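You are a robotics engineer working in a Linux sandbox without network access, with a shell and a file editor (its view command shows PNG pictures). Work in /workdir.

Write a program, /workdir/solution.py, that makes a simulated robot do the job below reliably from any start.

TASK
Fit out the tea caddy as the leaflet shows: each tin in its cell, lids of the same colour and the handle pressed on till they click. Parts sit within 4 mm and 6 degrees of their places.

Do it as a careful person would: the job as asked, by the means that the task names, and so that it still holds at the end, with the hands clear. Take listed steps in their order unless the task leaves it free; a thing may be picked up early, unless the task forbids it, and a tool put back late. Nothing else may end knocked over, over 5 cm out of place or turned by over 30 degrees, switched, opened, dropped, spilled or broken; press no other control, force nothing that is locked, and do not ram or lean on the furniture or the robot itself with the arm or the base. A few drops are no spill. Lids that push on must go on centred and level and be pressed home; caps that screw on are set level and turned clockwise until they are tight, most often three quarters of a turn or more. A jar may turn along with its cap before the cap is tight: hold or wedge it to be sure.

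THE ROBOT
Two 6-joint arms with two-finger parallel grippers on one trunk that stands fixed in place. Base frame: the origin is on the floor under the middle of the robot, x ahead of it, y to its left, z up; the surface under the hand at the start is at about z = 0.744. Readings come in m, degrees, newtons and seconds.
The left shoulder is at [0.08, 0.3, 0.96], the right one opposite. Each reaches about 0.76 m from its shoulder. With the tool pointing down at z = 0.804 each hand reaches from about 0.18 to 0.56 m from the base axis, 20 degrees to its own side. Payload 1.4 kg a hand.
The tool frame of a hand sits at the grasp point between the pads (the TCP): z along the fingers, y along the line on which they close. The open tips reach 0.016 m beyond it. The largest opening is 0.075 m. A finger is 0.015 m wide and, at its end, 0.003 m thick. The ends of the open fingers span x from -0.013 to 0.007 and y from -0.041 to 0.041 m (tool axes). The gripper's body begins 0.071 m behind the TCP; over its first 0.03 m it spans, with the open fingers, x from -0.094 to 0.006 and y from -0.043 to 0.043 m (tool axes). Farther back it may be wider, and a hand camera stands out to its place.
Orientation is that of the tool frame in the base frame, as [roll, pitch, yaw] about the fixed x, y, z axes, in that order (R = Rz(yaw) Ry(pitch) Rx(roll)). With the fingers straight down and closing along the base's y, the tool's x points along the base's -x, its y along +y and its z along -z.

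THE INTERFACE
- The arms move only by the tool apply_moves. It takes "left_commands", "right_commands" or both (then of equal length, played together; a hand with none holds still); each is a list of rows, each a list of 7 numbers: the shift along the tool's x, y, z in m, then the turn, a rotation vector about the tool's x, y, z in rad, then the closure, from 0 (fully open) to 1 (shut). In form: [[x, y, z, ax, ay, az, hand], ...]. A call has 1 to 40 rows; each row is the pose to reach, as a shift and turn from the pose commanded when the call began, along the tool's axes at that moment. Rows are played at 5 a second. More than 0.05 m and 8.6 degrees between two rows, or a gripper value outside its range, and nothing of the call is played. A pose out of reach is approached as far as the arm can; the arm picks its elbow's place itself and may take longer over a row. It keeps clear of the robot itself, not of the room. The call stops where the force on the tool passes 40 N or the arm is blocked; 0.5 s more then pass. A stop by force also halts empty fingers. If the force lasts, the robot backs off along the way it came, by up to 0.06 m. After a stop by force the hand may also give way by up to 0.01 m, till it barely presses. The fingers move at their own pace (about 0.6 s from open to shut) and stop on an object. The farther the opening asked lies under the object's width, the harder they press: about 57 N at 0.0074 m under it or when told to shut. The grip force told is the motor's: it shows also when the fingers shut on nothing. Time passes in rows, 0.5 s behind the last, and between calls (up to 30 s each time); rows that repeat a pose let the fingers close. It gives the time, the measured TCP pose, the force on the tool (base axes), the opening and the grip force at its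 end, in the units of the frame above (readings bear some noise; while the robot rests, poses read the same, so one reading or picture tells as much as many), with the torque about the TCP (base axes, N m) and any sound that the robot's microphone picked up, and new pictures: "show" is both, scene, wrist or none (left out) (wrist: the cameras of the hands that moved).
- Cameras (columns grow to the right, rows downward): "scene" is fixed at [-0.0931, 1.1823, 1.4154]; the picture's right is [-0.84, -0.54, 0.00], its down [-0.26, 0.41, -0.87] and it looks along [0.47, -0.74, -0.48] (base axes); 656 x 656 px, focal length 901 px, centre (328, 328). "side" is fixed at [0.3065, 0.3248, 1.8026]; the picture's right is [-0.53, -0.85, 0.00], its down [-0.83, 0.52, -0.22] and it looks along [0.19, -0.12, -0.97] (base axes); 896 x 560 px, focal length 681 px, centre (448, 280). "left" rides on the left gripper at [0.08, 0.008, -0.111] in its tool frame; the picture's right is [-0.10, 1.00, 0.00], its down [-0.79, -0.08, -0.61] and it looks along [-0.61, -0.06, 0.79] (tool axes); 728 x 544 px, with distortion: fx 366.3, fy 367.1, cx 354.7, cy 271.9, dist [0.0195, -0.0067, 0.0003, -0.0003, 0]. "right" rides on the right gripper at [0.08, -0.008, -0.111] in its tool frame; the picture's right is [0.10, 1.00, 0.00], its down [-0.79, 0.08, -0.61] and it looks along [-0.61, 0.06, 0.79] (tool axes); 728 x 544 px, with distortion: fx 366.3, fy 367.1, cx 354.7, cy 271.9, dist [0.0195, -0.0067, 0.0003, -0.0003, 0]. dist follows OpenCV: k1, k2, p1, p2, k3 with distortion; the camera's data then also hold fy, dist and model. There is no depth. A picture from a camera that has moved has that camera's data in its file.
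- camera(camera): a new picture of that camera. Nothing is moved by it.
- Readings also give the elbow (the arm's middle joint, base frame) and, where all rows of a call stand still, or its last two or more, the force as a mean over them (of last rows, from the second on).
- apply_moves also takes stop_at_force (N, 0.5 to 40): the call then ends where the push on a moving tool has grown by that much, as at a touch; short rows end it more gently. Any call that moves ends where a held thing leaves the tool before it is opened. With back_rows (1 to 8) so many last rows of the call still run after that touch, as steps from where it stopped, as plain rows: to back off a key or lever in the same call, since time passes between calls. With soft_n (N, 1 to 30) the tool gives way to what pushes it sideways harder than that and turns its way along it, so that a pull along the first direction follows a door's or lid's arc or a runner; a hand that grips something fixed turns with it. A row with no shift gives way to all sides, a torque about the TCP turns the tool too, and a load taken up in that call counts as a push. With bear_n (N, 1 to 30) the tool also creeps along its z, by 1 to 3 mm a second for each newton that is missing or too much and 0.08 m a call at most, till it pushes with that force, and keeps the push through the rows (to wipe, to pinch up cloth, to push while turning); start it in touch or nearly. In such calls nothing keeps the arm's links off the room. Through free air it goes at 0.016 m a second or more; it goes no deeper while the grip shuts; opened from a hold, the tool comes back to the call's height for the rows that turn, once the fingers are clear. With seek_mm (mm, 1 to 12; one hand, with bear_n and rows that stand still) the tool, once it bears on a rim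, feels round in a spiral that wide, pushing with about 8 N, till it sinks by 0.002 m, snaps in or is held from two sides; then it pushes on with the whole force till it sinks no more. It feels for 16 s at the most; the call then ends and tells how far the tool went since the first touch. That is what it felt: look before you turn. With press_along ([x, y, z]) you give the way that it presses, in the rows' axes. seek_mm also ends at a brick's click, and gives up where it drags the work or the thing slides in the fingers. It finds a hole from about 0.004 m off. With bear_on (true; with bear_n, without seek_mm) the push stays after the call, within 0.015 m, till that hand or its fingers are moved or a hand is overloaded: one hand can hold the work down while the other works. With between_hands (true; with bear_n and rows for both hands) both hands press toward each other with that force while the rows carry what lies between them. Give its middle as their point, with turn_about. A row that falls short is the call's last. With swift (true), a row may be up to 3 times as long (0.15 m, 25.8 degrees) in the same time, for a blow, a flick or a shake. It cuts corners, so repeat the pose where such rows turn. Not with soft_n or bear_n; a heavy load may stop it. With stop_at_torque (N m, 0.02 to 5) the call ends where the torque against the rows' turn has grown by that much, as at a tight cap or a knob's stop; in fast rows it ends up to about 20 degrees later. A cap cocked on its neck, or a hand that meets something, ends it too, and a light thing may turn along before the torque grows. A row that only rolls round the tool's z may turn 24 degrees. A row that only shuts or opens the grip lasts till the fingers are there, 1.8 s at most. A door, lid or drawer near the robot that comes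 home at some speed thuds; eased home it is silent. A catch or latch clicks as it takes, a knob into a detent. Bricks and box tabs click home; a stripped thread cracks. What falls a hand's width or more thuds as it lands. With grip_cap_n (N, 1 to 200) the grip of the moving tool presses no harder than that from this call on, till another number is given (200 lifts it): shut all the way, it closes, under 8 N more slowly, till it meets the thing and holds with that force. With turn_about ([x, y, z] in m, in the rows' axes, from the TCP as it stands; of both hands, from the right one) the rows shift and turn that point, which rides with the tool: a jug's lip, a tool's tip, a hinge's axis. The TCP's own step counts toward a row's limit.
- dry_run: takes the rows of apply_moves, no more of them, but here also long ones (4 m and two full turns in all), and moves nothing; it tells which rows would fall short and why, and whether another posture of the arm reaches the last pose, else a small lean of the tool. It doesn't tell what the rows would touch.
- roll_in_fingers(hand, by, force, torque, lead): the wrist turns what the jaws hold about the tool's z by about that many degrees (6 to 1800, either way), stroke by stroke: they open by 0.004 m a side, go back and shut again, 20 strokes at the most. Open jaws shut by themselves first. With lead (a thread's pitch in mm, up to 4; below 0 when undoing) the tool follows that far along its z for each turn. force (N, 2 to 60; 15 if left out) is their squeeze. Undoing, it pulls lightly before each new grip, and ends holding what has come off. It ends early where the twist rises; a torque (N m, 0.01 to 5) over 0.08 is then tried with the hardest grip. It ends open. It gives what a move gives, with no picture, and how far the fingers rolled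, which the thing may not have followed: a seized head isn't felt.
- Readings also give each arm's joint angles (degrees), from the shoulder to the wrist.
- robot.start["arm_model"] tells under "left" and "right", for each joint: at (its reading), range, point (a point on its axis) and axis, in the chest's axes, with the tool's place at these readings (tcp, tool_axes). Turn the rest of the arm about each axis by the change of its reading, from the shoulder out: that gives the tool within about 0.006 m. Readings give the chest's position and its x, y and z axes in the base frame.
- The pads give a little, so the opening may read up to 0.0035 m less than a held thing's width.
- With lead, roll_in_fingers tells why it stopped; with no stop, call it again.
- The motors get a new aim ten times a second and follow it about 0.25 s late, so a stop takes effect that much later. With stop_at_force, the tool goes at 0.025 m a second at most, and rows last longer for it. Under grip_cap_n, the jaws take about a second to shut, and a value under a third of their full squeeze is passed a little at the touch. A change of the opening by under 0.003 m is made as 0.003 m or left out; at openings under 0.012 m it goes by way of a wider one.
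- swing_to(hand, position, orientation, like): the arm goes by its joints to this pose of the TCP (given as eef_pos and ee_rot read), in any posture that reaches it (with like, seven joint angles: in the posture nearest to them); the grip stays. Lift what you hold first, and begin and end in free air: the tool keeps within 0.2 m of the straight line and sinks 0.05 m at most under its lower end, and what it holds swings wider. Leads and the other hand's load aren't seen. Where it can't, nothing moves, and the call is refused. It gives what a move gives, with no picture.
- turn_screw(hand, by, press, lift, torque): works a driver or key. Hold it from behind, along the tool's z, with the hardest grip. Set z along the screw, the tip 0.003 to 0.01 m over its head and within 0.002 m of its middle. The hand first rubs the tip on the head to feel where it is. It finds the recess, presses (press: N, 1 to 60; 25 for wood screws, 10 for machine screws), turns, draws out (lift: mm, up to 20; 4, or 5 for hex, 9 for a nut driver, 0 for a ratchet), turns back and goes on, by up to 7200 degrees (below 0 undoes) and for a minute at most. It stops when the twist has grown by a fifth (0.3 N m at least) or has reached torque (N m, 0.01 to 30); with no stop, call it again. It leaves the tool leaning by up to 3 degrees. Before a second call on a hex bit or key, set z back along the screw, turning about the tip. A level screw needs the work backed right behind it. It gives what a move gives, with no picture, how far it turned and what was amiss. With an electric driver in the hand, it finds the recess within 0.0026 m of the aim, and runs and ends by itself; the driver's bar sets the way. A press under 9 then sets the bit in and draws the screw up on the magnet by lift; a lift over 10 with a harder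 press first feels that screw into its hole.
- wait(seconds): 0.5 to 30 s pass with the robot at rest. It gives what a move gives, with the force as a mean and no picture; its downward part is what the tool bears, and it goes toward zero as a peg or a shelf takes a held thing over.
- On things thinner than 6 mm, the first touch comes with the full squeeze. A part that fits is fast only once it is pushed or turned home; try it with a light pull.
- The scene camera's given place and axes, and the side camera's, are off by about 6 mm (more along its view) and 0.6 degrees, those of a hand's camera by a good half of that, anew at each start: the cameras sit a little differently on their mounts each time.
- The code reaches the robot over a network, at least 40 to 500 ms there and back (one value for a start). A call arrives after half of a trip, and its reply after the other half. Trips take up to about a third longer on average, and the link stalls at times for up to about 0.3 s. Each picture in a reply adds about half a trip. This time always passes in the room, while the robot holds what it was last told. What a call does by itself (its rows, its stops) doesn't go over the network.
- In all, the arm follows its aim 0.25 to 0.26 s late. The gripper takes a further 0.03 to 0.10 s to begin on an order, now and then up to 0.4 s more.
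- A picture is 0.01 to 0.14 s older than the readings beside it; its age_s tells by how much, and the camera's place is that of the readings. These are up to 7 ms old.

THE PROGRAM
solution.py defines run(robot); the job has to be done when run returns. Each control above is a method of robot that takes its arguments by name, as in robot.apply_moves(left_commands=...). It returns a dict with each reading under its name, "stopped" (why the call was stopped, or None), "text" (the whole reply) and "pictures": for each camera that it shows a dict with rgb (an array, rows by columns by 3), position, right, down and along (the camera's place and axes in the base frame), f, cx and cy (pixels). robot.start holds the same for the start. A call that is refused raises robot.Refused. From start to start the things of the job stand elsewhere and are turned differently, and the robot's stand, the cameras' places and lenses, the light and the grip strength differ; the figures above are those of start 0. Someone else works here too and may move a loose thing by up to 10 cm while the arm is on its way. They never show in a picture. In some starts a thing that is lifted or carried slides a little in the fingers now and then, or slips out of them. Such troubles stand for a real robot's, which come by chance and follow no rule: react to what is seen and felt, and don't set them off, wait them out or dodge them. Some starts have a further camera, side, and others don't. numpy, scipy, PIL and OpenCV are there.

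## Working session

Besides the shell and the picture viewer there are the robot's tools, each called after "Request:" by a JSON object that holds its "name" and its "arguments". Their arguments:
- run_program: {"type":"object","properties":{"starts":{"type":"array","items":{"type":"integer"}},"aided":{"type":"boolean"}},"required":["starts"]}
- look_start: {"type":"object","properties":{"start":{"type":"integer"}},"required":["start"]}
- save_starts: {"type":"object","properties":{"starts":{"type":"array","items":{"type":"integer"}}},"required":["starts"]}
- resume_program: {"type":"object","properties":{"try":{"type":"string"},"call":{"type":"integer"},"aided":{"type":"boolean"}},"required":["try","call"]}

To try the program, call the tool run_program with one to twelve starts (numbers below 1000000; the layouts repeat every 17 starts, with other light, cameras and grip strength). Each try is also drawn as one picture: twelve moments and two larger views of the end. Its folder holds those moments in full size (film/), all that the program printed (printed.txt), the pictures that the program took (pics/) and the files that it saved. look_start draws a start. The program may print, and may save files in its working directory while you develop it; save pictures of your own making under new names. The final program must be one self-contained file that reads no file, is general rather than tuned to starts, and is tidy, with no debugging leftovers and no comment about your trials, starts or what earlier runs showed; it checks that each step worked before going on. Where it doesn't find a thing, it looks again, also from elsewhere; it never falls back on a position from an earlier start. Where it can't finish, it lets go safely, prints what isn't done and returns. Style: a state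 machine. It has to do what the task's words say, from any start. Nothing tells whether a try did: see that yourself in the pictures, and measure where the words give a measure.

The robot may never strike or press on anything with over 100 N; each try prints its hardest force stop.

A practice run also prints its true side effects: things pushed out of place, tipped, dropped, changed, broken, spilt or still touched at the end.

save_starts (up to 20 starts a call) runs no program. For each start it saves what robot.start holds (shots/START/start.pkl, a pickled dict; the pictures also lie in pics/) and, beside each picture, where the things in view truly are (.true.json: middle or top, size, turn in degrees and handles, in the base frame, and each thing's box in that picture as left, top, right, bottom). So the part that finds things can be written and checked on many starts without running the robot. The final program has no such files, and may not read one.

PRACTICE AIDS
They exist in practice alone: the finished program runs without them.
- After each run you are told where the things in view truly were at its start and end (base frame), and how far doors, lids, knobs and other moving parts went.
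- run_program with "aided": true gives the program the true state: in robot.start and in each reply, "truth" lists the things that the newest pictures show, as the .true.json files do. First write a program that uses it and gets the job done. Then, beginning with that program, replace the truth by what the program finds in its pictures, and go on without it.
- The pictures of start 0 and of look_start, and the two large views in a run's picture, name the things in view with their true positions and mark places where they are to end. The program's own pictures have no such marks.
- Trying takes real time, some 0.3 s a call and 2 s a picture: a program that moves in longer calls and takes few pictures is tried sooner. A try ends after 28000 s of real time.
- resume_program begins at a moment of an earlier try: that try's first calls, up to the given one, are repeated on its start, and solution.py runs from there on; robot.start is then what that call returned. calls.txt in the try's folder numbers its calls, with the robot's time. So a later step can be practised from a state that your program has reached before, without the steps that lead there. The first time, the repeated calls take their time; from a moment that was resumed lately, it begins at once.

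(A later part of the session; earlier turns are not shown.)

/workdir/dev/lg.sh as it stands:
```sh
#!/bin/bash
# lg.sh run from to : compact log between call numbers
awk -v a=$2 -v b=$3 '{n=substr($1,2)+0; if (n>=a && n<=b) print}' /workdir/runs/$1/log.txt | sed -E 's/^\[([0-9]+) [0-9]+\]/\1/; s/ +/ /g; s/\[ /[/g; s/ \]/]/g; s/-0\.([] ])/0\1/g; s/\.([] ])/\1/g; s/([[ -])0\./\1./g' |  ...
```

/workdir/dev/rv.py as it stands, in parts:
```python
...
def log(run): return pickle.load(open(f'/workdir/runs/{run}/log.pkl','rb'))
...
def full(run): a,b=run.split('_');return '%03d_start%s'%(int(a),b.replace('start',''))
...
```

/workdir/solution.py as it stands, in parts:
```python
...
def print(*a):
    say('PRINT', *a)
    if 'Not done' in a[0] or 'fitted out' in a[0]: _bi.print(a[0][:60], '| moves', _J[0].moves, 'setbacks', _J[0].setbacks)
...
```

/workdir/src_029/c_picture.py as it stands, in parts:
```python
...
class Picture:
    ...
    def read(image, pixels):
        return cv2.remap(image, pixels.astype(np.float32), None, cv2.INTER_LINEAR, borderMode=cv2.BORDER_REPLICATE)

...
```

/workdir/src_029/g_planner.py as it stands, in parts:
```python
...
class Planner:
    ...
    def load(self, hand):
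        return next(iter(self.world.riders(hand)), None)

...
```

View /workdir/shots/11/pics/000_side.png

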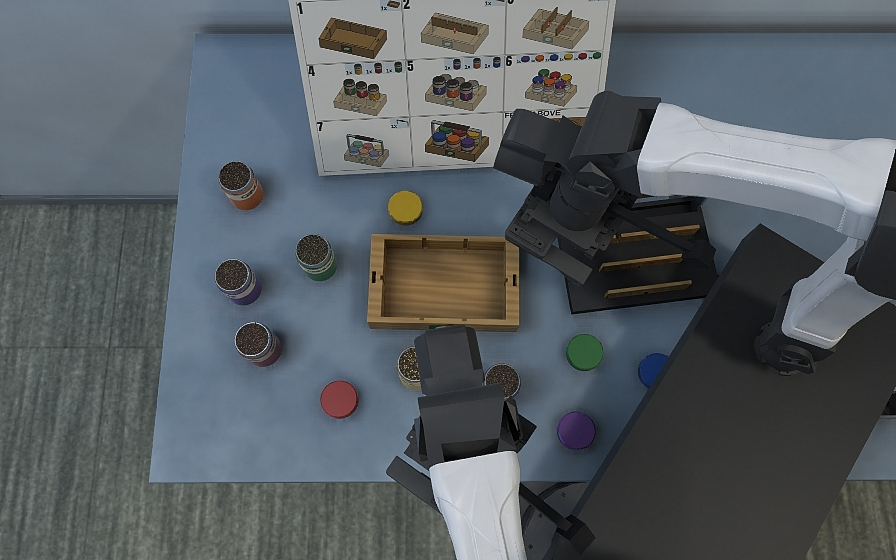

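```bash
cd /workdir && dev/lg.sh 029_start102 473 556 150 | grep -v "settle" | head -70
```

```text
473 look lr ca ra blL blT 11 [.2 0 0] lean [0 .1]
473 == MOVE handle left -> caddy cost 3.1 tilt 50 from [587 -41] to [517 188]
473 REACH
476 look l ra ha 2 
476 GRIP
478 go [.9 .2 7.4 0 -.3 -.2] 
480 fingers .00 18.50 57.20
480 LIFT
481 go [2.6 -.1 2.4 0 -.2 0] 
481 CARRY
484 look rl ca ra ha 11 [-6 -2.9 32 -6.1 -.7 26.3] lean [1.6 .9]
484 ENTER
492 look rl ca ra ha 11 [.7 .7 26.6 .7 -.3 25.6] lean [.3 -.3]
497 look rl ca ra ha 11 [.2 1.1 25.7 .2 .3 25.1] lean [.2 -.3]
502 look rl ca ra ha 11 [.5 .7 24.8 .5 -.1 24.8] lean [0 -.4]
505 look rl ca ra ha 11 [.6 2.3 25.6 .6 1.7 25.6] lean [0 -.7]
506 dip [.5 .7 19.7 .5 .1 19.5] lean [0 -.1]
507 look rl ca ra ha 11 [.4 .7 20.4 .4 .1 19.8] lean [.2 -.1]
508 go [.1 0 1 0 -.1 0] [.4 .5 24.7 .4 -.1 24] lean [.2 .1]
514 look rl ca ra ha 11 [-.5 .8 24.9 -.5 .7 24.6] lean [.1 -.4]
519 look rl ca ra ha 11 [.2 2 24.5 .2 1.7 24.8] lean [-.1 -.5]
520 dip [.1 -.2 19.1 .1 -.5 19.2] lean [0 .2]
521 look rl ca ra ha 11 [0 .2 20 0 -.1 19.6] lean [.1 .1]
522 go [1.1 0 -.2 0 -.2 0] [-.1 -.9 25.7 -.1 -1.2 25.2] lean [.1 .4]
529 look rl ca ra ha 11 [.5 3 25.4 .5 2.8 26] lean [-.1 -.6]
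532 look rl ca ra ha 11 [.2 3.2 25.3 .2 3.2 26.1] lean [-.2 -.6]
538 look rl ca ra ha 11 [.1 2.2 23.8 .1 2.1 24.5] lean [-.2 -.5]
539 dip [.1 .8 20.6 .1 .8 21.4] lean [-.2 -.1]
540 look rl ca ra ha 11 [0 1.2 21.2 0 1.2 21.9] lean [-.2 -.2]
541 go [-.5 0 1 0 0 0] [.1 1.6 24.8 .1 1.6 25.5] lean [-.2 -.2]
544 look rl ca ra ha 11 [0 .8 24.1 0 .8 25] lean [-.3 -.6]
545 dip [-.1 -.5 18.9 -.1 -.5 19.6] lean [-.2 0]
546 look rl ca ra ha 10 [-.1 0 19.4 -.1 0 19.6] lean [-.1 -.2]
547 push [0 0 -3] felt [-7.3, -1.4, -.8] [-.7 -1.3 10.9 -.7 -1.2 10.5] lean [.1 .5]
548 look rl ca ra ha 10 [-.4 -.5 10.6 -.4 0 10.5] lean [0 .4]
548 LOWER
549 go [-.4 -.3 -3 0 .1 -.1] [-.3 .2 1.5 -.3 .7 1.6] lean [0 -.1]
550 look rl ca ra ha 12 [.6 -.1 2.2 .5 .1 3.1] lean [-.3 -.1]
550 PRESS
551 push [0 0 -6] felt [5.3, .0, 10.5] [-1.1 -.8 .4 -1.1 -.4 -.1] lean [.1 0]
552 push [0 0 -13] felt [1.0, .1, 14.9] [-2.2 -2.1 -1.6 -2.2 -1.8 -2.9] lean [.4 .3]
553 REPLY None ['heard: snap']
553 push [0 0 -19] felt [.3, -.9, 20.6] [-3 -2.5 -3.7 -3 -2.1 -5.8] lean [.6 .5]
553 RELEASE
554 push [0 0 0] felt [-1.1, -.1, 1.8] [.5 -.2 .2 .5 0 1.1] lean [-.2 -.1]
555 fingers 36 36.40 .10
556 go [-1.1 .1 -.1 0 .1 0] [0 0 0 0 0 0] lean [0 0]
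556 CHECK
```

```bash
cd /workdir && cat src/f_arms.py
```

```text
# ---------------------------------------------------------------- moving the arms

FRICTION, FRICTION_PER_LEVER = np.array([[0.41, 0.1, 0.5, 0.72, 0.95, 0.76], [0, 1.35, 0.8, 2.5, 0, 0]]) * DEG
STIFFNESS = np.array([80, 80, 80, 10, 10, 10]) * 1000.0
WIDE_OPEN = 75.0
ROW_SHIFT, ROW_TURN, ROWS = 42.0, 7.5 * DEG, 40
LEAST_TURN, OVERRUN = 0.02 * DEG, np.array([2.5, 2.5, 0, 2.5, 2.5, 2.5]) * DEG
LEAST_STEP, RUN_UP = np.array([[0.08, 0.3, 0.6, 0.3, 0.3, 0.3], [0.7, 2, -1, 1, 1.2, 1.2]]) * DEG
ERROR_WEIGHTS = np.array([1, 1, 1, 30, 30, 60])
CORRECTING = np.array([PLANE, SWING, PLANE, ALL, PLANE, ALL])
NO_EFFORT = np.zeros((2, 3))
BRACED_WRIST = np.array([1, 1, 0, -0.6, -0.6, -0.6])


class Setback(Exception):
    """A step didn't go as planned."""


class OutOfReach(Setback):
    pass


def between(*postures):
    """A dense path through the postures."""
    legs = [np.linspace(a, b, 2 + int(np.abs(b - a).max() / (1.5 * DEG)))[1:] for a, b in zip(postures, postures[1:])]
    return np.vstack([postures[0], *legs])


def row_lengths(hand, path):
    """Each step's length, as a share of the longest row."""
    tools = forward(hand, path)
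    steps = to_vector(inv(tools[:-1]) @ tools[1:])
    return np.max([norm(steps[:, :3], axis=1) / ROW_SHIFT, norm(steps[:, 3:], axis=1) / ROW_TURN,
                   np.abs(np.diff(path, axis=0)).max(1) / (1.5 * ROW_TURN)], 0) + 1e-9


def paced(hand, path, speed):
    """Rows along a dense path that start and end gently."""
    along = np.r_[0, np.cumsum(row_lengths(hand, path))] / speed
    count = int(along[-1]) + 3
    pace = np.minimum(np.minimum(np.arange(1, count + 1), np.arange(count, 0, -1)), 3)
    return np.array([np.interp(np.cumsum(pace) / pace.sum() * along[-1], along, angles) for angles in path.T]).T


def ramp(hand, start, end):
    """As few rows as lead from one command to another."""
    return np.linspace(start, end, 2 + int(row_lengths(hand, np.array([start, end]))[0]))[1:]


class Arms:
    """Drives the soft joints, leading each by as much as its friction and its work hold it back."""

    def __init__(self, robot):
        self.robot, self.reply = robot, robot.start
        self.world = World(self.read_stance())
        self.command = {hand: self.joints(hand) for hand in HANDS}
        self.closure = dict.fromkeys(HANDS, 0.0)
        self.bias = {hand: np.zeros(6) for hand in HANDS}
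        self.extra_friction = {hand: np.zeros(6) for hand in HANDS}
        self.clicks = 0

    def read_stance(self):
        return {hand: (read_joints(self.reply, hand), round(self.reply[hand + "_width"] * 1000, 1)) for hand in HANDS}

    def joints(self, hand):
        return self.world.stance[hand][0]

    def opening(self, hand):
        return self.world.stance[hand][1]

    def note(self, reply):
        self.reply = reply
        self.clicks += reply["text"].count("snap") + reply["text"].count("click")
        self.world.take_stance(self.read_stance())

    def play(self, commands, hold=0, **options):
        """Sends rows of commanded joint angles and holds the last."""
        count = max(map(len, commands.values())) + hold
        for first in range(0, count, ROWS):
            rows, ends = {}, {}
            for hand, path in commands.items():
                part = np.array(path)[np.minimum(np.arange(first, min(first + ROWS, count)), len(path) - 1)]
                part = np.clip(part, LOWEST - OVERRUN, HIGHEST + OVERRUN)
                steps = to_vector(inv(forward(hand, self.command[hand])) @ forward(hand, part))
                rows[hand + "_commands"] = [[*step[:3] / 1000, *step[3:], self.closure[hand]] for step in steps]
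                ends[hand] = part[-1]
            self.note(self.robot.apply_moves(**{key: np.array(value).tolist() for key, value in rows.items()}, **options))
            self.command.update(ends)
            stop = self.reply["stopped"]
            if stop or "out of reach" in self.reply["text"]:
                for hand in commands:
                    self.regain(hand)
                raise Setback(stop) if stop else OutOfReach("the arm fell short")

    def regain(self, hand):
        """Commands the pose that the hand has got to, so that the next rows count from a known one."""
        self.command[hand], like = self.joints(hand), list(self.reply[hand + "_joint angles"])
        like[3] = max(like[3], 30)
        with suppress(self.robot.Refused):
            self.note(self.robot.swing_to(hand=hand, position=list(self.reply[hand + "_eef_pos"]),
                                          orientation=list(self.reply[hand + "_ee_rot"]), like=like))

    def pictures(self, hands, show):
        self.play({hand: ramp(hand, self.command[hand], self.led(hand, self.joints(hand), 0)) for hand in hands}, show=show)
        return [Picture(name, self.reply["pictures"][name]) for name in (*hands, *FIXED_CAMERAS) if name in self.reply["pictures"]]

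    def strain(self, hand, joints, effort):
        """How far the joints give under an effort: a point of the tool and the force that it exerts."""
        return torques(hand, joints + self.world.joint_error(hand, joints), *effort) / STIFFNESS

    def led(self, hand, joints, side, effort=NO_EFFORT):
        """The command that brings each joint to its angle, turning to the given side."""
        friction = FRICTION + self.extra_friction[hand] + FRICTION_PER_LEVER * np.abs(World.levers(hand, joints))
        return joints + self.bias[hand] + side * friction + self.strain(hand, joints, effort)

    def follow(self, paths, speed=1.0, learning=0.0, effort=NO_EFFORT):
        """Moves along dense paths of joint readings; in free air, the lag that is left tunes the lead."""
        commands, sides, slacks = {}, {}, dict(self.world.slack)
        for hand, path in paths.items():
            side = [np.zeros(6)]
            for step in np.diff(path, axis=0):
                side.append(np.clip(side[-1] + step / LEAST_TURN, -1, 1))
                slacks[hand] = np.clip(slacks[hand] - step, -BACKLASH, BACKLASH)
            led = self.led(hand, path, np.array([side[1], *side[1:]]), effort)
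            commands[hand] = np.vstack([ramp(hand, self.command[hand], led[0]), paced(hand, led, speed)])
            sides[hand] = np.trunc(side[-1])
        self.play(commands, hold=1)
        for hand, path in paths.items():
            turned_back = np.ptp(path, axis=0) > np.abs(path[-1] - path[0]) + BACKLASH
            self.world.slack[hand] = np.where(turned_back, slacks[hand], self.world.slack[hand])
            lag = learning / 2 * np.clip(path[-1] - self.joints(hand), -0.6 * DEG, 0.6 * DEG)
            self.bias[hand] = np.clip(self.bias[hand] + lag * np.abs(sides[hand]), -DEG, DEG)
            self.extra_friction[hand] = np.clip(self.extra_friction[hand] + lag * sides[hand], -0.7 * DEG, 0.7 * DEG)

    def slopes(self, hand):
        """How each joint's turn moves the load, or else the tool: outward, sideways, up, and about those axes."""
        joints = self.joints(hand)
        place = self.world.pose((self.world.riders(hand) + [hand])[0])[:3, 3]
        frame = inv(shift(*place) @ turn("z", joints[0])) @ self.world.pose(hand)
        return ERROR_WEIGHTS[:, None] * adjoint(frame) @ jacobian(hand, joints)

    def shared_out(self, hand, steps, moving):
        """The steps of the moving joints alone that do most nearly the same."""
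        slopes = self.slopes(hand)
        extra = steps * ~moving @ (np.linalg.pinv(slopes * moving) @ slopes).T
        return (steps + extra / max(1, np.abs(extra).max() / (2 * DEG))) * moving

    def joints_for(self, hand, tools):
        joints = self.world.joints_for(hand, tools)
        if leeway(joints).min() < min(-2.5 * DEG, leeway(self.joints(hand)) - DEG):
            raise OutOfReach("a joint is at its limit")
        return joints

    def go(self, hand, tool, speed=0.3, **options):
        """Goes straight to a pose. A joint whose step would be lost in its friction stands still."""
        start, joints = self.world.pose(hand), self.joints(hand)
        motion = to_vector(inv(start) @ tool)
        shares = np.linspace(0, 1, 2 + int(norm(motion[:3]) / 6))[:, None]
        path = self.joints_for(hand, start @ to_pose(shares * motion))
        steps = self.shared_out(hand, path - path[0], np.abs(path - path[0]).max(0) > LEAST_STEP)
        self.follow({hand: joints + steps + shares * self.lost_motion(hand, steps[-1] - steps[-2])}, speed, **options)

    def lost_motion(self, hand, step):
        """How far the readings turn, on such a step, before the joints follow."""
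        return (step != 0) * self.world.slack[hand] + np.sign(step) * BACKLASH

    def rise(self, hand, height):
        try:
            self.go(hand, shift(z=height) @ self.world.pose(hand), 0.25, learning=0.5 * (height > 15))
        except OutOfReach:
            self.dip(hand, -height)

    def dip(self, hand, depth):
        """Lowers the hand with the shoulder alone, which adds no error of the other joints."""
        joints = self.joints(hand)
        self.follow({hand: between(joints, joints - LIFT * depth / self.slopes(hand)[2, 1])}, 0.1)

    def settle(self, hand, tool, tolerance, above=0.0):
        """Gets to a pose in free air, or to where a dip leads to it, and tells whether that took a move.

        The joints that are off back away and come in again, always from the same side, so that they lag alike.
        """
        for attempt in range(9):
            joints, slopes = self.joints(hand), self.slopes(hand)
            step = self.joints_for(hand, tool) - joints + LIFT * above / slopes[2, 1]
            error = slopes @ step
            error -= slopes[:, 1] / slopes[2, 1] * np.clip(error[2], -above / 3, above / 3)
            moving = CORRECTING[np.abs(error) > tolerance * (1 + attempt / 8)].any(0)
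            if not moving.any():
                break
            goal = joints + self.shared_out(hand, step, moving) + self.lost_motion(hand, moving * RUN_UP)
            self.follow({hand: between(joints, goal - moving * RUN_UP, goal)}, 0.2, 1 / min(1.4 + attempt, 3.5))
        return attempt > 0

    def push(self, hand, point, *forces, drive=1):
        """Exerts one force after the other with a point of the tool; the drive is the share of friction made up for."""
        rows, joints = [self.command[hand]], self.joints(hand)
        for force in forces:
            side = drive * np.clip(self.strain(hand, joints, (point, force)) / (0.5 * DEG), -1, 1)
            rows += list(ramp(hand, rows[-1], self.led(hand, joints, side, (point, force))))
        self.play({hand: rows[1:]}, hold=2)

    def relax(self, hand):
        self.push(hand, *NO_EFFORT)

    def set_opening(self, hand, opening):
        """Takes effect with the hand's next rows."""
        self.closure[hand] = float(np.clip(1 - opening / WIDE_OPEN, 0, 1))

    def work_fingers(self, hand, opening):
        self.set_opening(hand, opening)
        self.play({hand: [self.command[hand]]}, hold=3)
```

```bash
cd /workdir && sed -n 1,94p src/a_geometry.py; sed -n 1,88p src/b_shapes.py; sed -n 148,190p src/b_shapes.py
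```

```text
"""Fit out a tea caddy: dividers, six tins, their lids and the handle.

The hand cameras find the things and, by fitting their edges, calibrate the arms as the work goes
on. A planner picks hands and grips on a height map of the table, and a state machine carries out
and checks each step. Lengths are in millimetres, angles in radians, poses are 4 x 4 matrices.
"""
from contextlib import suppress
from copy import deepcopy
from dataclasses import dataclass, replace
from enum import Enum
from functools import cached_property
from itertools import islice, product

import cv2
import numpy as np
from numpy.linalg import inv, norm, solve
from scipy.spatial import ConvexHull, KDTree
from scipy.spatial.transform import Rotation

DEG = np.pi / 180
SIDES = (-1, 1)
HANDS = ("left", "right")
FIXED_CAMERAS = ("side", "scene")
OTHER = {"left": "right", "right": "left"}
RANDOM = np.random.default_rng(0)


# ---------------------------------------------------------------- geometry

def shift(x=0.0, y=0.0, z=0.0):
    offset = np.stack(np.broadcast_arrays(x, y, z), -1)
    pose = np.tile(np.eye(4), offset.shape[:-1] + (1, 1))
    pose[..., :3, 3] = offset
    return pose


def turn(axis, angle):
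    i, j = {"x": (1, 2), "y": (2, 0), "z": (0, 1)}[axis]
    pose = np.tile(np.eye(4), np.shape(angle) + (1, 1))
    pose[..., i, i] = pose[..., j, j] = np.cos(angle)
    pose[..., j, i] = np.sin(angle)
    pose[..., i, j] = -np.sin(angle)
    return pose


def to_pose(vector):
    """The pose for a shift followed by a rotation vector."""
    vector = np.array(vector, float)
    pose = shift(*vector[..., :3].T)
    pose[..., :3, :3] = Rotation.from_rotvec(vector[..., 3:]).as_matrix()
    return pose


def to_vector(pose):
    return np.concatenate([pose[..., :3, 3], Rotation.from_matrix(pose[..., :3, :3]).as_rotvec()], -1)


def rotate(pose, vectors):
    return vectors @ np.swapaxes(pose[..., :3, :3], -1, -2)


def carry(pose, points):
    return rotate(pose, np.asarray(points, float)) + pose[..., None, :3, 3]


def adjoint(pose):
    """Takes a small motion from a pose's own axes to those of its parent."""
    matrix = np.zeros((6, 6))
    matrix[:3, :3] = matrix[3:, 3:] = pose[:3, :3]
    matrix[:3, 3:] = np.cross(pose[:3, 3], pose[:3, :3].T).T
    return matrix


def unit(vectors):
    return vectors / (norm(vectors, axis=-1, keepdims=True) + 1e-12)


def heading(pose):
    return np.arctan2(pose[1, 0], pose[0, 0])


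def lean(pose):
    return np.arccos(np.clip(pose[..., 2, 2], -1, 1))


def upright(pose):
    return shift(*pose[:3, 3]) @ turn("z", heading(pose))


def alike(first, second, millimetres, degrees):
    change = first - second
    return (norm(change[..., :3, 3], axis=-1) < millimetres) & (norm(change[..., :3, :3], axis=-2).max(-1) < degrees * DEG)




# ---------------------------------------------------------------- shapes

EDGE_SPACING = 4.0


class Shape:
    """Convex solids and what shows of them: lines, rings (radius, z), flanks (radius, z0, z1), spots of paint.

    A brow is a ring that shows only from the side.
    """

    def __init__(self, solids, lines=(), rings=(), brows=(), flanks=(), paint=None):
        self.solids = [np.array(solid, float) for solid in solids]
        self.lines, self.rings, self.brows, self.flanks, self.paint = lines, rings, brows, flanks, paint or {}
        corners = np.vstack(self.solids)
        self.low, self.high = corners.min(0), corners.max(0)
        self.middle = (self.low + self.high) / 2
        self.radius = norm(corners - self.middle, axis=1).max()

    @staticmethod
    def sample(lines):
        samples = [np.zeros((0, 6))]
        for start, end in np.array(lines, float).reshape(-1, 2, 3):
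            count = max(1, int(norm(end - start) / EDGE_SPACING))
            share = (np.arange(count)[:, None] + 0.5) / count
            samples.append(np.c_[start + share * (end - start), np.tile(unit(end - start), (count, 1))])
        return np.vstack(samples)

    @staticmethod
    def sample_ring(radius, z):
        angle = np.arange(0, 360, 9) * DEG
        cos, sin, zero = np.cos(angle), np.sin(angle), 0 * angle
        return np.c_[radius * cos, radius * sin, z + zero, -sin, cos, zero]

    @cached_property
    def fixed_edges(self):
        return np.vstack([self.sample(self.lines), *(self.sample_ring(*ring) for ring in self.rings)])

    @cached_property
    def spots(self):
        return np.vstack([*self.paint.values()])

    def edges(self, eye):
        """Points and directions of the edges as seen from the eye."""
        lines = []
        for (radius, bottom, top), side in product(self.flanks, SIDES):
            if norm(eye[:2]) > radius:
                angle = np.arctan2(eye[1], eye[0]) + side * np.arccos(radius / norm(eye[:2]))
                lines.append([(radius * np.cos(angle), radius * np.sin(angle), z) for z in (bottom, top)])
        brows = [self.sample_ring(radius, z) for radius, z in self.brows if eye[2] - z < 0.4 * norm(eye[:2])]
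        return np.vstack([self.fixed_edges, *brows, self.sample(lines)])

    @cached_property
    def faces(self):
        planes = [np.unique(ConvexHull(solid).equations.round(5), axis=0) for solid in self.solids]
        return np.vstack(planes), np.cumsum([0] + [len(p) for p in planes[:-1]])

    def distance(self, points):
        planes, starts = self.faces
        return np.maximum.reduceat(points @ planes[:, :3].T + planes[:, 3], starts, axis=-1).min(-1)

    def hides(self, points, eye, margin):
        planes, starts = self.faces
        outside = points @ planes[:, :3].T + planes[:, 3] - margin
        rate = (eye - points) @ planes[:, :3].T + 1e-9
        crossing = -outside / rate
        enter = np.maximum.reduceat(np.where(rate < 0, crossing, 0), starts, axis=1)
        leave = np.minimum.reduceat(np.where(rate > 0, crossing, 1), starts, axis=1)
        return (np.maximum(enter, 0) < np.minimum(leave, 1)).any(1)


def box(x, y, z):
    """Corners of a box; a single number stands for a span to both sides of zero."""
    return grid(*[(-span, span) if np.isscalar(span) else span for span in (x, y, z)])


def wires(corners):
    corners = np.unique(corners, axis=0)
    return [(a, b) for k, a in enumerate(corners) for b in corners[:k] if (a != b).sum() == 1]


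def drum(*rings):
    angles = np.arange(0, 360, 20) * DEG
    return np.array([(radius * np.cos(a), radius * np.sin(a), z) for radius, z in rings for a in angles])


def lid_shape(colour):
    return Shape([drum((25.7, 0), (25.7, 12.7), (24.3, LID_HEIGHT))], rings=[(25.5, 0), (25.6, 12.7)],
                 brows=[(24.4, LID_HEIGHT)], flanks=[(25.7, 0, 11), (25.7, 0, 12)],
                 paint={colour: drum((22, LID_HEIGHT), (12, LID_HEIGHT), (25.7, 7))})


def gripper_shape(opening):
    """A finger's corners are given as x, the distance behind the pad's face, and z."""
    tip, knee, hip = (7.05, 2.85, 15.9), (7.15, 7.6, -11.15), (7.5, 25.1, -53.9)
    heel, ankle, root = (-3.85, 0, 15.9), (-16.65, 0, 2.1), (-50.05, 2.25, -35)
    waist = [knee, (7, 0, -11), (-28, 1, -11), (-28, 7, -11)]
    pieces = [[tip, (7, 0, 15.9), heel, (-3.85, 2.8, 15.9), ankle, *waist],
              [*waist, root, hip, (7, 2, -54), (-68, 3, -54), (-68, 25, -54)]]
    outline = np.array([(tip, knee), (knee, hip), ((7.05, 0, 15.9), heel), (heel, ankle), (ankle, root)])
    solids = [box((-96, 6), 43, (-84, -66)), drum((29, -84), (29, -195)) - (44, 0, 0)]
    lines = []
    for side in SIDES:
        solids += [(np.array(piece) + (0, opening / 2, 0)) * (1, side, 1)
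                   for piece in (*pieces, box((-96, 7.4), (2, 25), (-68, -54)))]
        lines += list((outline + (0, opening / 2, 0)) * (1, side, 1))
    return Shape(solids + [box((-96, 7.4), opening / 2 + 3, (-70, -62))], lines)


ARM_SPHERES = ((1, (0, 0, 130), 50), (2, (0, 0, 0), 55), (2, (55, 0, 45), 50), (2, (120, 0, 55), 42),
               (2, (185, 0, 60), 42), (3, (0, 0, 0), 48), (3, (74, 0, 0), 42), (3, (74, 0, 68), 40),
               (6, (-44, 0, -110), 40), (6, (30, 0, -122), 22), (6, (88, 0, -120), 25))
HAND_SPHERES = ((6, (0, 0, -5), 42), *((6, (x, y, -60), 42) for x in (-20, -70) for y in (-30, 30)))


def spheres(hand, joints, table):
    """Centres and radii of spheres that are given by link, place and radius."""
    poses = links(hand, joints)
    return (np.concatenate([carry(poses[link], [place]) for link, place, _ in table], -2),
            np.array([radius for *_, radius in table]))


# ---------------------------------------------------------------- the parts, as the leaflet shows them

CELLS = dict(zip(("green", "red", "yellow", "blue", "orange", "purple"),
                 grid((PITCH / 2, -PITCH / 2), (-PITCH, 0, PITCH))[:, ::-1]))
DIVIDERS = ("long divider", "first short divider", "second short divider")
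TINS = tuple(colour + " tin" for colour in CELLS)
LIDS = tuple(colour + " lid" for colour in CELLS)
```

```bash
cd /workdir && cat src/c_picture.py; dev/mk.sh; python - <<'E'
import re,collections
s=open('/workdir/solution.py').read()
words=collections.Counter(re.findall(r'[A-Za-z_]\w*',s))
import ast
t=ast.parse(s);names=set()
for n in ast.walk(t):
    if isinstance(n,(ast.FunctionDef,ast.ClassDef)): names.add(n.name)
    if isinstance(n,ast.Name) and isinstance(n.ctx,ast.Store): names.add(n.id)
    if isinstance(n,ast.Attribute) and isinstance(n.ctx,ast.Store): names.add(n.attr)
    if isinstance(n,ast.alias): names.add(n.asname or n.name)
    if isinstance(n,ast.arg): names.add(n.arg)
print([n for n in names if words[n]<2])
print(collections.Counter(min(len(l)//10*10,140) for l in s.split('\n') if len(l)>110))
E
```

```text
# ---------------------------------------------------------------- pictures

COLOURS = {"red": ((-20, 11), (0.3, 1)), "orange": ((13, 31), (0.45, 1)), "yellow": ((39, 65), (0.4, 1)),
           "green": ((100, 175), (0.25, 1)), "blue": ((212, 234), (0.45, 1)), "purple": ((242, 305), (0.24, 1)),
           "wood": ((26, 48), (0.3, 0.8)), "brown": ((0, 30), (0.2, 0.75))}


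class Picture:
    """A camera's picture and its lens."""

    def __init__(self, name, data):
        self.camera, self.hand = name + " camera", name if name in HANDS else None
        self.rgb = np.asarray(data["rgb"], np.uint8)
        self.size = np.array(self.rgb.shape[1::-1])
        self.focal = np.array([data["f"], data.get("fy", data["f"])])
        self.centre = np.array([data["cx"], data["cy"]]) - 0.5
        self.distortion = np.array(data.get("dist", np.zeros(5)), float)
        self.told_pose = shift(*np.array(data["position"]) * 1000)
        axes = np.array([data["right"], data["down"], data["along"]]).T
        self.told_pose[:3, :3] = Rotation.from_matrix(axes).as_matrix()

    def project(self, points):
        k1, k2, p1, p2, k3 = self.distortion
        depth = np.maximum(points[..., 2], 1)
        x, y = points[..., 0] / depth, points[..., 1] / depth
        r = np.minimum(x * x + y * y, 2.5)
        gain = 1 + r * (k1 + r * (k2 + r * k3)) + np.clip(2 * p1 * y + 2 * p2 * x, -0.1, 0.1)
        return np.stack([x * gain + p2 * r, y * gain + p1 * r], -1) * self.focal + self.centre

    def rays(self, pixels):
        matrix = np.array([[self.focal[0], 0, self.centre[0]], [0, self.focal[1], self.centre[1]], [0, 0, 1]])
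        flat = cv2.undistortPoints(np.array(pixels, float).reshape(-1, 1, 2), matrix, self.distortion)[:, 0]
        return np.c_[flat, np.ones(len(flat))]

    def shows(self, points):
        pixels = self.project(points)
        return (points[..., 2] > 20) & ((pixels > 4) & (pixels < self.size - 5)).all(-1)

    @staticmethod
    def read(image, pixels):
        return cv2.remap(image, pixels.astype(np.float32), None, cv2.INTER_LINEAR, borderMode=cv2.BORDER_REPLICATE)

    @cached_property
    def light(self):
        return cv2.GaussianBlur((self.rgb / np.float32(255)) ** 2, (0, 0), 0.7)

    @cached_property
    def slopes(self):
        """The colour gradient's tensor at four scales."""
        image, levels = cv2.GaussianBlur(self.rgb.astype(np.float32), (0, 0), 0.7), []
        for _ in range(4):
            across, down = (cv2.Sobel(image, cv2.CV_32F, *order, scale=1 / 8) for order in ((1, 0), (0, 1)))
            levels.append(np.dstack([np.einsum("ijk,ijk->ij", a, b)
                                     for a, b in ((across, across), (across, down), (down, down))]))
            image = cv2.pyrDown(image)
        return levels

    @cached_property
    def hsv(self):
        return cv2.cvtColor(np.sqrt(self.light), cv2.COLOR_RGB2HSV)

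    @cached_property
    def table_saturation(self):
        hue, saturation, _ = self.hsv[::8, ::8].reshape(-1, 3).T
        return np.median(np.r_[0, saturation[np.abs(hue - 215) < 20]])

    def has_colour(self, colour, pixels):
        """COLOURS gives the spans of hue and saturation."""
        column, row = np.clip(np.round(pixels), 0, self.size - 1).astype(int).T
        hue, saturation, value = self.hsv[row, column].T
        if colour == "dark":
            return (saturation < 0.35) & (value < 0.65 * np.percentile(self.hsv[::8, ::8, 2], 80))
        (first, last), (least, most) = COLOURS[colour]
        if colour == "blue":
            least = np.clip(self.table_saturation + 0.2, least, 0.7)
        return ((hue - first) % 360 <= last - first) & (saturation >= least) & (saturation <= most) & (value > 0.1)

    def trace(self, pose, edges):
        """Where edges fall in the picture, their normals there and the pixels to a millimetre."""
        points = carry(pose, edges[:, :3])
        pixels = self.project(points)
        along = self.project(points + 0.1 * rotate(pose, edges[:, 3:])) - pixels
        return pixels, unit(along)[..., ::-1] * (1, -1), norm(along, axis=-1) * 10

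    def support(self, pixels, normals, level):
        """From 0 to 1, how clearly the picture has an edge of that direction at each pixel."""
        xx, xy, yy = np.moveaxis(self.read(self.slopes[level], pixels / 2 ** level), -1, 0)
        u, v = normals[..., 0], normals[..., 1]
        over = np.abs(xx * u * u + 2 * xy * u * v + yy * v * v)
        contrast = np.maximum(np.sqrt(over) - 2 * np.sqrt(np.abs(xx + yy - over)), 0)
        return contrast / (contrast + 4)

    def nearest_edges(self, pixels, normals, reach):
        """The distance along each normal to the most likely edge, and that edge's contrast."""
        def profile(steps):
            spots = pixels[:, None] + steps[..., None] * normals[:, None]
            return sum(self.read(self.light, spots + k * normals[:, None, ::-1] * (1, -1)) for k in (-1.5, 0, 1.5)) / 3

        steps = np.arange(-reach - 2, reach + 2.1, 0.5)
        shade = 255 * np.sqrt(profile(steps[None]))
        contrast = norm(shade[:, 4:] - shade[:, :-4], axis=2)
        peaks = contrast[:, 1:-1] * (contrast[:, 1:-1] >= np.maximum(contrast[:, 2:], contrast[:, :-2]))
        best = (peaks * np.exp(-0.5 * (steps[3:-3] / (0.7 * reach)) ** 2)).argmax(1)
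        distance = steps[3:-3][best]
        for _ in range(2):
            light = profile(distance[:, None] + np.arange(-2, 3))
            slope = light[:, 2:] - light[:, :-2]
            before, at, after = (slope * slope[:, 1:2]).sum(2).T
            distance = distance + np.clip(0.5 * (before - after) / np.minimum(before - 2 * at + after, -1e-9), -0.6, 0.6)
        return distance, peaks[np.arange(len(best)), best]
2243 solution.py
[]
Counter({110: 74, 120: 35, 130: 1})
```

```bash
cd /workdir && export OMP_NUM_THREADS=1 && cat > /tmp/t.py <<'E'
import cv2,numpy as np,os
ims=[]
for k in range(17):
    best=None
    for i in range(k,97,17):
        for cam in ('scene','side','left','right'):
            f=f'shots/{i}/pics/000_{cam}.png'
            if not os.path.exists(f): continue
            im=cv2.imread(f)
            if 'ref' not in globals():
                ref=cv2.imread('shots/11/pics/000_scene.png');sift=cv2.SIFT_create();m=np.zeros(ref.shape[:2],np.uint8);cv2.fillPoly(m,[np.array([(72,216),(276,168),(335,318),(157,404)])],255);rk,rd=sift.detectAndCompute(ref,m)
            kp,d=sift.detectAndCompute(im,None)
            if d is None or len(d)<10: continue
            ms=[a for a,b in cv2.BFMatcher().knnMatch(rd,d,2) if a.distance<0.75*b.distance]
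            if len(ms)<8: continue
            Hm,inl=cv2.findHomography(np.float32([kp[a.trainIdx].pt for a in ms]),np.float32([rk[a.queryIdx].pt for a in ms]),cv2.RANSAC,3)
            if Hm is not None and (best is None or inl.sum()>best[0]): best=(inl.sum(),im,Hm,i)
    T=np.array([[2,0,-500],[0,2,-510],[0,0,1.]]);c=cv2.warpPerspective(best[1],T@best[2],(180,180));cv2.putText(c,str(best[3]),(2,175),0,0.6,(0,0,255),2);ims.append(c)
ims.append(ims[0]*0);cv2.imwrite('v/a.png',np.vstack([np.hstack(ims[i:i+6]) for i in (0,6,12)]))
E
python /tmp/t.py
```

```text
(no output)
```

View /workdir/v/a.png

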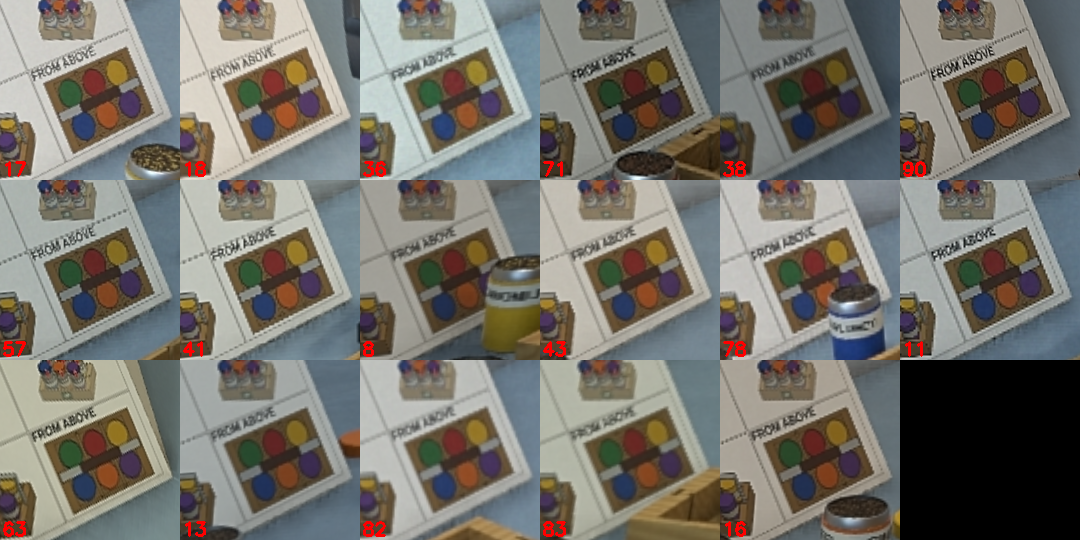

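```bash
cd /workdir && export OMP_NUM_THREADS=1 && grep -l "left the tool" runs/0{02,03,04,05,06,07,08,13,14,15,16}_*/{log,printed,calls}.txt 2>/dev/null; grep -n "squeeze" src_old1/* src_old2/* src_019/* | cut -c1-200; cat > /tmp/t.py <<'E'
import sys; sys.path.insert(0,'/workdir/dev')
from st import *
np.set_printoptions(precision=1,suppress=True)
for r,n in (('19_14',432),('19_29',274),('19_30',367),('19_33',186),('25_0',162),('25_3',173),('25_9',386),('28_43',454),('29_101',222),('29_104',20),('29_107',295),('30_108',444),('30_3',311)):
    L=log(full(r));k=next(k for k in range(n-2,n+1) if 'left the tool' in L[k]['r']['text'])
    print(r,k,[(round(L[j]['r']['left_width']*1e3,1),L[j]['r']['left_grasp_force']) for j in range(k-2,k+1)],'dz %.0f'%((L[k]['r']['left_eef_pos'][2]-L[k-1]['r']['left_eef_pos'][2])*1e3),L[k]['r']['time_s'],'thud' in L[k]['r']['text'])
E
python /tmp/t.py
```

```text
src_old2/h_strategy.py:18:    squeeze: float = 0.0
src_old2/h_strategy.py:57:    **dict.fromkeys(TINS, Handling(50, 72, range(-16, 81, 6), (0,), (46, 52), 36, 54, squeeze=46)),
src_old2/h_strategy.py:62:RIGHTING = Handling(50, 68, range(-130, 131, 10), (0,), (30, 40), 36, 54, squeeze=46)
src_old2/j_job.py:239:        self.arms.work_fingers(hand, handling.squeeze)
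src_019/h_strategy.py:19:    squeeze: float = 0.0
src_019/h_strategy.py:57:    **dict.fromkeys(TINS, Handling(50, 72, 55, range(-16, 69, 6), (0,), (46, 52), 36, 54, squeeze=46)),
src_019/h_strategy.py:65:NIPPING = replace(HANDLING[TINS[0]], tilts=range(50, 73, 2), offsets=(-8, -4, 0), heights=(49, 52, 55), lift=24, squeeze=43)
src_019/j_job.py:247:        self.arms.work_fingers(hand, handling.squeeze)
19_14 431 [(48.7, 20.5), (48.7, 20.3), (45.8, 0.1)] dz 84 1225.7 True
19_29 273 [(71.6, 0.1), (49.0, 23.4), (45.7, 0.0)] dz 46 637.3 False
19_30 366 [(72.0, 0.2), (48.9, 20.7), (44.5, 0.0)] dz 53 914.8 False
19_33 185 [(72.2, 0.1), (48.8, 19.6), (45.6, 0.0)] dz 61 437.2 False
25_0 161 [(71.8, 0.1), (49.1, 22.7), (45.9, 0.0)] dz 54 389.9 False
25_3 172 [(49.2, 21.1), (49.2, 20.8), (45.8, 0.0)] dz 62 404.4 False
25_9 385 [(72.0, 0.1), (49.0, 20.3), (44.5, 0.1)] dz 54 956.5 True
28_43 453 [(72.0, 0.0), (50.0, 51.1), (0.0, 39.2)] dz 29 1107.7 False
29_101 221 [(49.2, 19.3), (49.2, 19.9), (45.9, 0.0)] dz 34 529.4 False
29_104 19 [(71.7, 0.0), (49.0, 23.9), (46.5, 0.0)] dz 53 56.9 False
29_107 294 [(72.0, 0.1), (49.0, 19.9), (46.0, 0.0)] dz 42 671.2 False
30_108 443 [(67.7, 0.1), (49.0, 27.3), (45.6, 0.0)] dz 54 1201.3 False
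30_3 310 [(67.9, 0.0), (49.2, 21.2), (45.6, 0.1)] dz 55 721.1 False
```

```bash
cd /workdir && export OMP_NUM_THREADS=1 && cat > /tmp/t.py <<'E'
import pickle,glob,collections
for d in sorted(glob.glob('runs/0[01]*')):
    try: L=pickle.load(open(d+'/log.pkl','rb'))
    except Exception as e: continue
    out=[]
    for h in ('left','right'):
        prev=False
        for e in L:
            r=e['r']
            if h+'_width' not in r: continue
            on=r[h+'_grasp_force']>4 and 40<r[h+'_width']*1e3<53
            if on and not prev: out.append('%.1f/%d'%(r[h+'_width']*1e3,r[h+'_grasp_force']))
            prev=on
    n=sum('left the tool' in e['r'].get('text','') for e in L)
    if out and d<'runs/018': print(d[5:],n,' '.join(out[:9]))
E
python /tmp/t.py; grep -n -i "grip_cap\|cap_n" src_old1/* src_old2/* | head -5
```

```text
Traceback (most recent call last):
  File "/tmp/t.py", line 9, in <module>
    r=e['r']
      ~^^^^^
TypeError: tuple indices must be integers or slices, not str
```

```bash
cd /workdir && export OMP_NUM_THREADS=1 && sed -i "s/r=e\['r'\]/r=e['r'] if isinstance(e,dict) else {}/; s/for e in L)$/for e in L if isinstance(e,dict))/" /tmp/t.py && python /tmp/t.py
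```

```text
015_start22 0 50.4/50 48.4/51 49.0/51 49.8/50 49.8/50 50.4/50
015_start23 0 48.6/55 48.8/55 49.8/55 50.2/55 50.8/55
015_start9 0 50.6/51 49.9/51 49.9/51 49.6/51
017_start0 1 48.9/57 48.6/56 48.9/56 49.1/57 48.6/57 48.9/57 48.9/57 50.2/56 50.2/56
017_start29 1 48.5/58 48.6/59 48.5/59 48.6/58 48.5/59 48.3/59
017_start33 1 48.8/50 48.8/50 49.1/50
017_start4 0 50.4/51 50.8/50
017_start7 1 50.6/57 48.6/56 48.8/57 48.8/56 49.9/57 48.6/56
017_start8 0 49.0/51 49.0/51 49.0/52 49.0/51 48.8/52 49.0/52 49.0/52
```

```bash
cd /workdir && cp -r src src_030 && awk 'length>120 {print FILENAME":"FNR":"$0}' src/*.py | sed 's#src/##'
```

```text
a_geometry.py:92:    return (norm(change[..., :3, 3], axis=-1) < millimetres) & (norm(change[..., :3, :3], axis=-2).max(-1) < degrees * DEG)
a_geometry.py:108:SWING, LIFT, PLANE, ALL = np.array([[1, 0, 0, 0, 0, 0], [0, 1, 0, 0, 0, 0], [0, 1, 1, 1, 0, 0], [1, 1, 1, 1, 1, 1]], bool)
c_picture.py:111:            distance = distance + np.clip(0.5 * (before - after) / np.minimum(before - 2 * at + after, -1e-9), -0.6, 0.6)
d_world.py:208:        pose, covariance = self.relation(picture.camera, name)[0], self.doubt(picture.camera, name) + MODEL_ERROR + slack
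e_lookout.py:84:            if mishap.any() and (match.share > 0.4 or match.extent > 60) and (match.score < 0.55 or match.surprise > 25):
e_lookout.py:115:        places = places[self.world.clearance(carry(self.world.pose("table"), places * (1, 1, 0) + (0, 0, 3)), others, 9) > 5]
e_lookout.py:132:        """How well a thing and what it bears fit the picture near a pose on the table, that pose made good, and the match."""
e_lookout.py:155:        self.place(self.world, name, poses[0], spread(60, 60, yaw=30 * (lean(poses[0]) > 0.1 or not SHAPES[name].rings)))
e_lookout.py:200:        """Draws the maps. The work area is the bare table among the things; what else there is may rise steeply from it."""
f_arms.py:89:            self.note(self.robot.apply_moves(**{key: np.array(value).tolist() for key, value in rows.items()}, **options))
f_arms.py:106:        self.play({hand: ramp(hand, self.command[hand], self.led(hand, self.joints(hand), 0)) for hand in hands}, show=show)
f_arms.py:107:        return [Picture(name, self.reply["pictures"][name]) for name in (*hands, *FIXED_CAMERAS) if name in self.reply["pictures"]]
h_strategy.py:65:NIPPING = replace(HANDLING[TINS[0]], tilts=range(50, 73, 2), offsets=(-8, -4, 0), heights=(49, 52, 55), lift=24, squeeze=43)
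h_strategy.py:102:            **{tin: Seat("caddy", shift(*front * cell, FLOOR), RIM - FLOOR, 2.0) for tin, cell in zip(TINS, CELLS.values())},
h_strategy.py:181:            taking = self.planner.pose_costs(hand, start @ handling.takes, handling.opening, handling.lift, (*dodged, *ignoring))
h_strategy.py:183:            taking, takes, grips = (taking + handling.costs)[:, usable], handling.takes[:, usable], handling.grips[:, usable]
h_strategy.py:194:                    costs = taking + np.maximum(giving, self.planner.pose_costs(hand, halfway, handling.parting, 0, carried))
h_strategy.py:237:        ends = np.array([self.world.pose(move.name) @ move.grip, self.world.pose(move.seat.parent) @ move.seat.pose @ move.hold])
h_strategy.py:312:        return np.min([footprint_gap(name, start @ to_pose(share * motion), points) for share in (0.25, 0.5, 0.75, 1)], 0)
h_strategy.py:342:        """For each pose of a thing, the cost of the postures for each hand and each grip that its holder leaves room for."""
h_strategy.py:350:            low, high = (self.world.joints_for(hand, shift(z=z) @ poses[:, None, None] @ grips) for z in (0, handling.lift))
j_job.py:9:PECKS = np.array([(0, 0), (0, 0), (0, 1), (0, -1), (1.5, 0.5), (-1.5, -0.5), (1.2, -1.3), (-1.2, 1.3), (0.6, 2), (-0.6, -2)])
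j_job.py:192:        self.world.put(self.move.name, seat.parent, seat.pose, level(seat.pose, spread(*[0.6 * seat.play] * 2) + SEATED))
j_job.py:219:        self.study([Picture(name, pictures[name]) for name in (*FIXED_CAMERAS, *HANDS) if name in pictures], mapping=True)
j_job.py:223:            self.arms.follow({hand: between(self.arms.joints(hand), stand_by(hand, bearing, out, height, yaw, tilt, roll))
j_job.py:315:        self.world.put(name, hand, shift(held[0, 3], 0, held[2, 3]) @ turn("y", np.arctan2(held[0, 2], held[2, 2])), spread())
j_job.py:353:                if not self.arms.settle(hand, self.over_seat(seat.depth, (peck + drift) * seat.play), seat.play / 2, HOVER):
j_job.py:441:        place = seat if seated else self.origin if name in RACKED else Seat("table", shift(*self.world.pose(name)[:2, 3]))
j_job.py:450:                room = hand_clearance(self.world, hand, self.arms.joints(hand), self.arms.opening(hand), load=self.move.name)[0]
```

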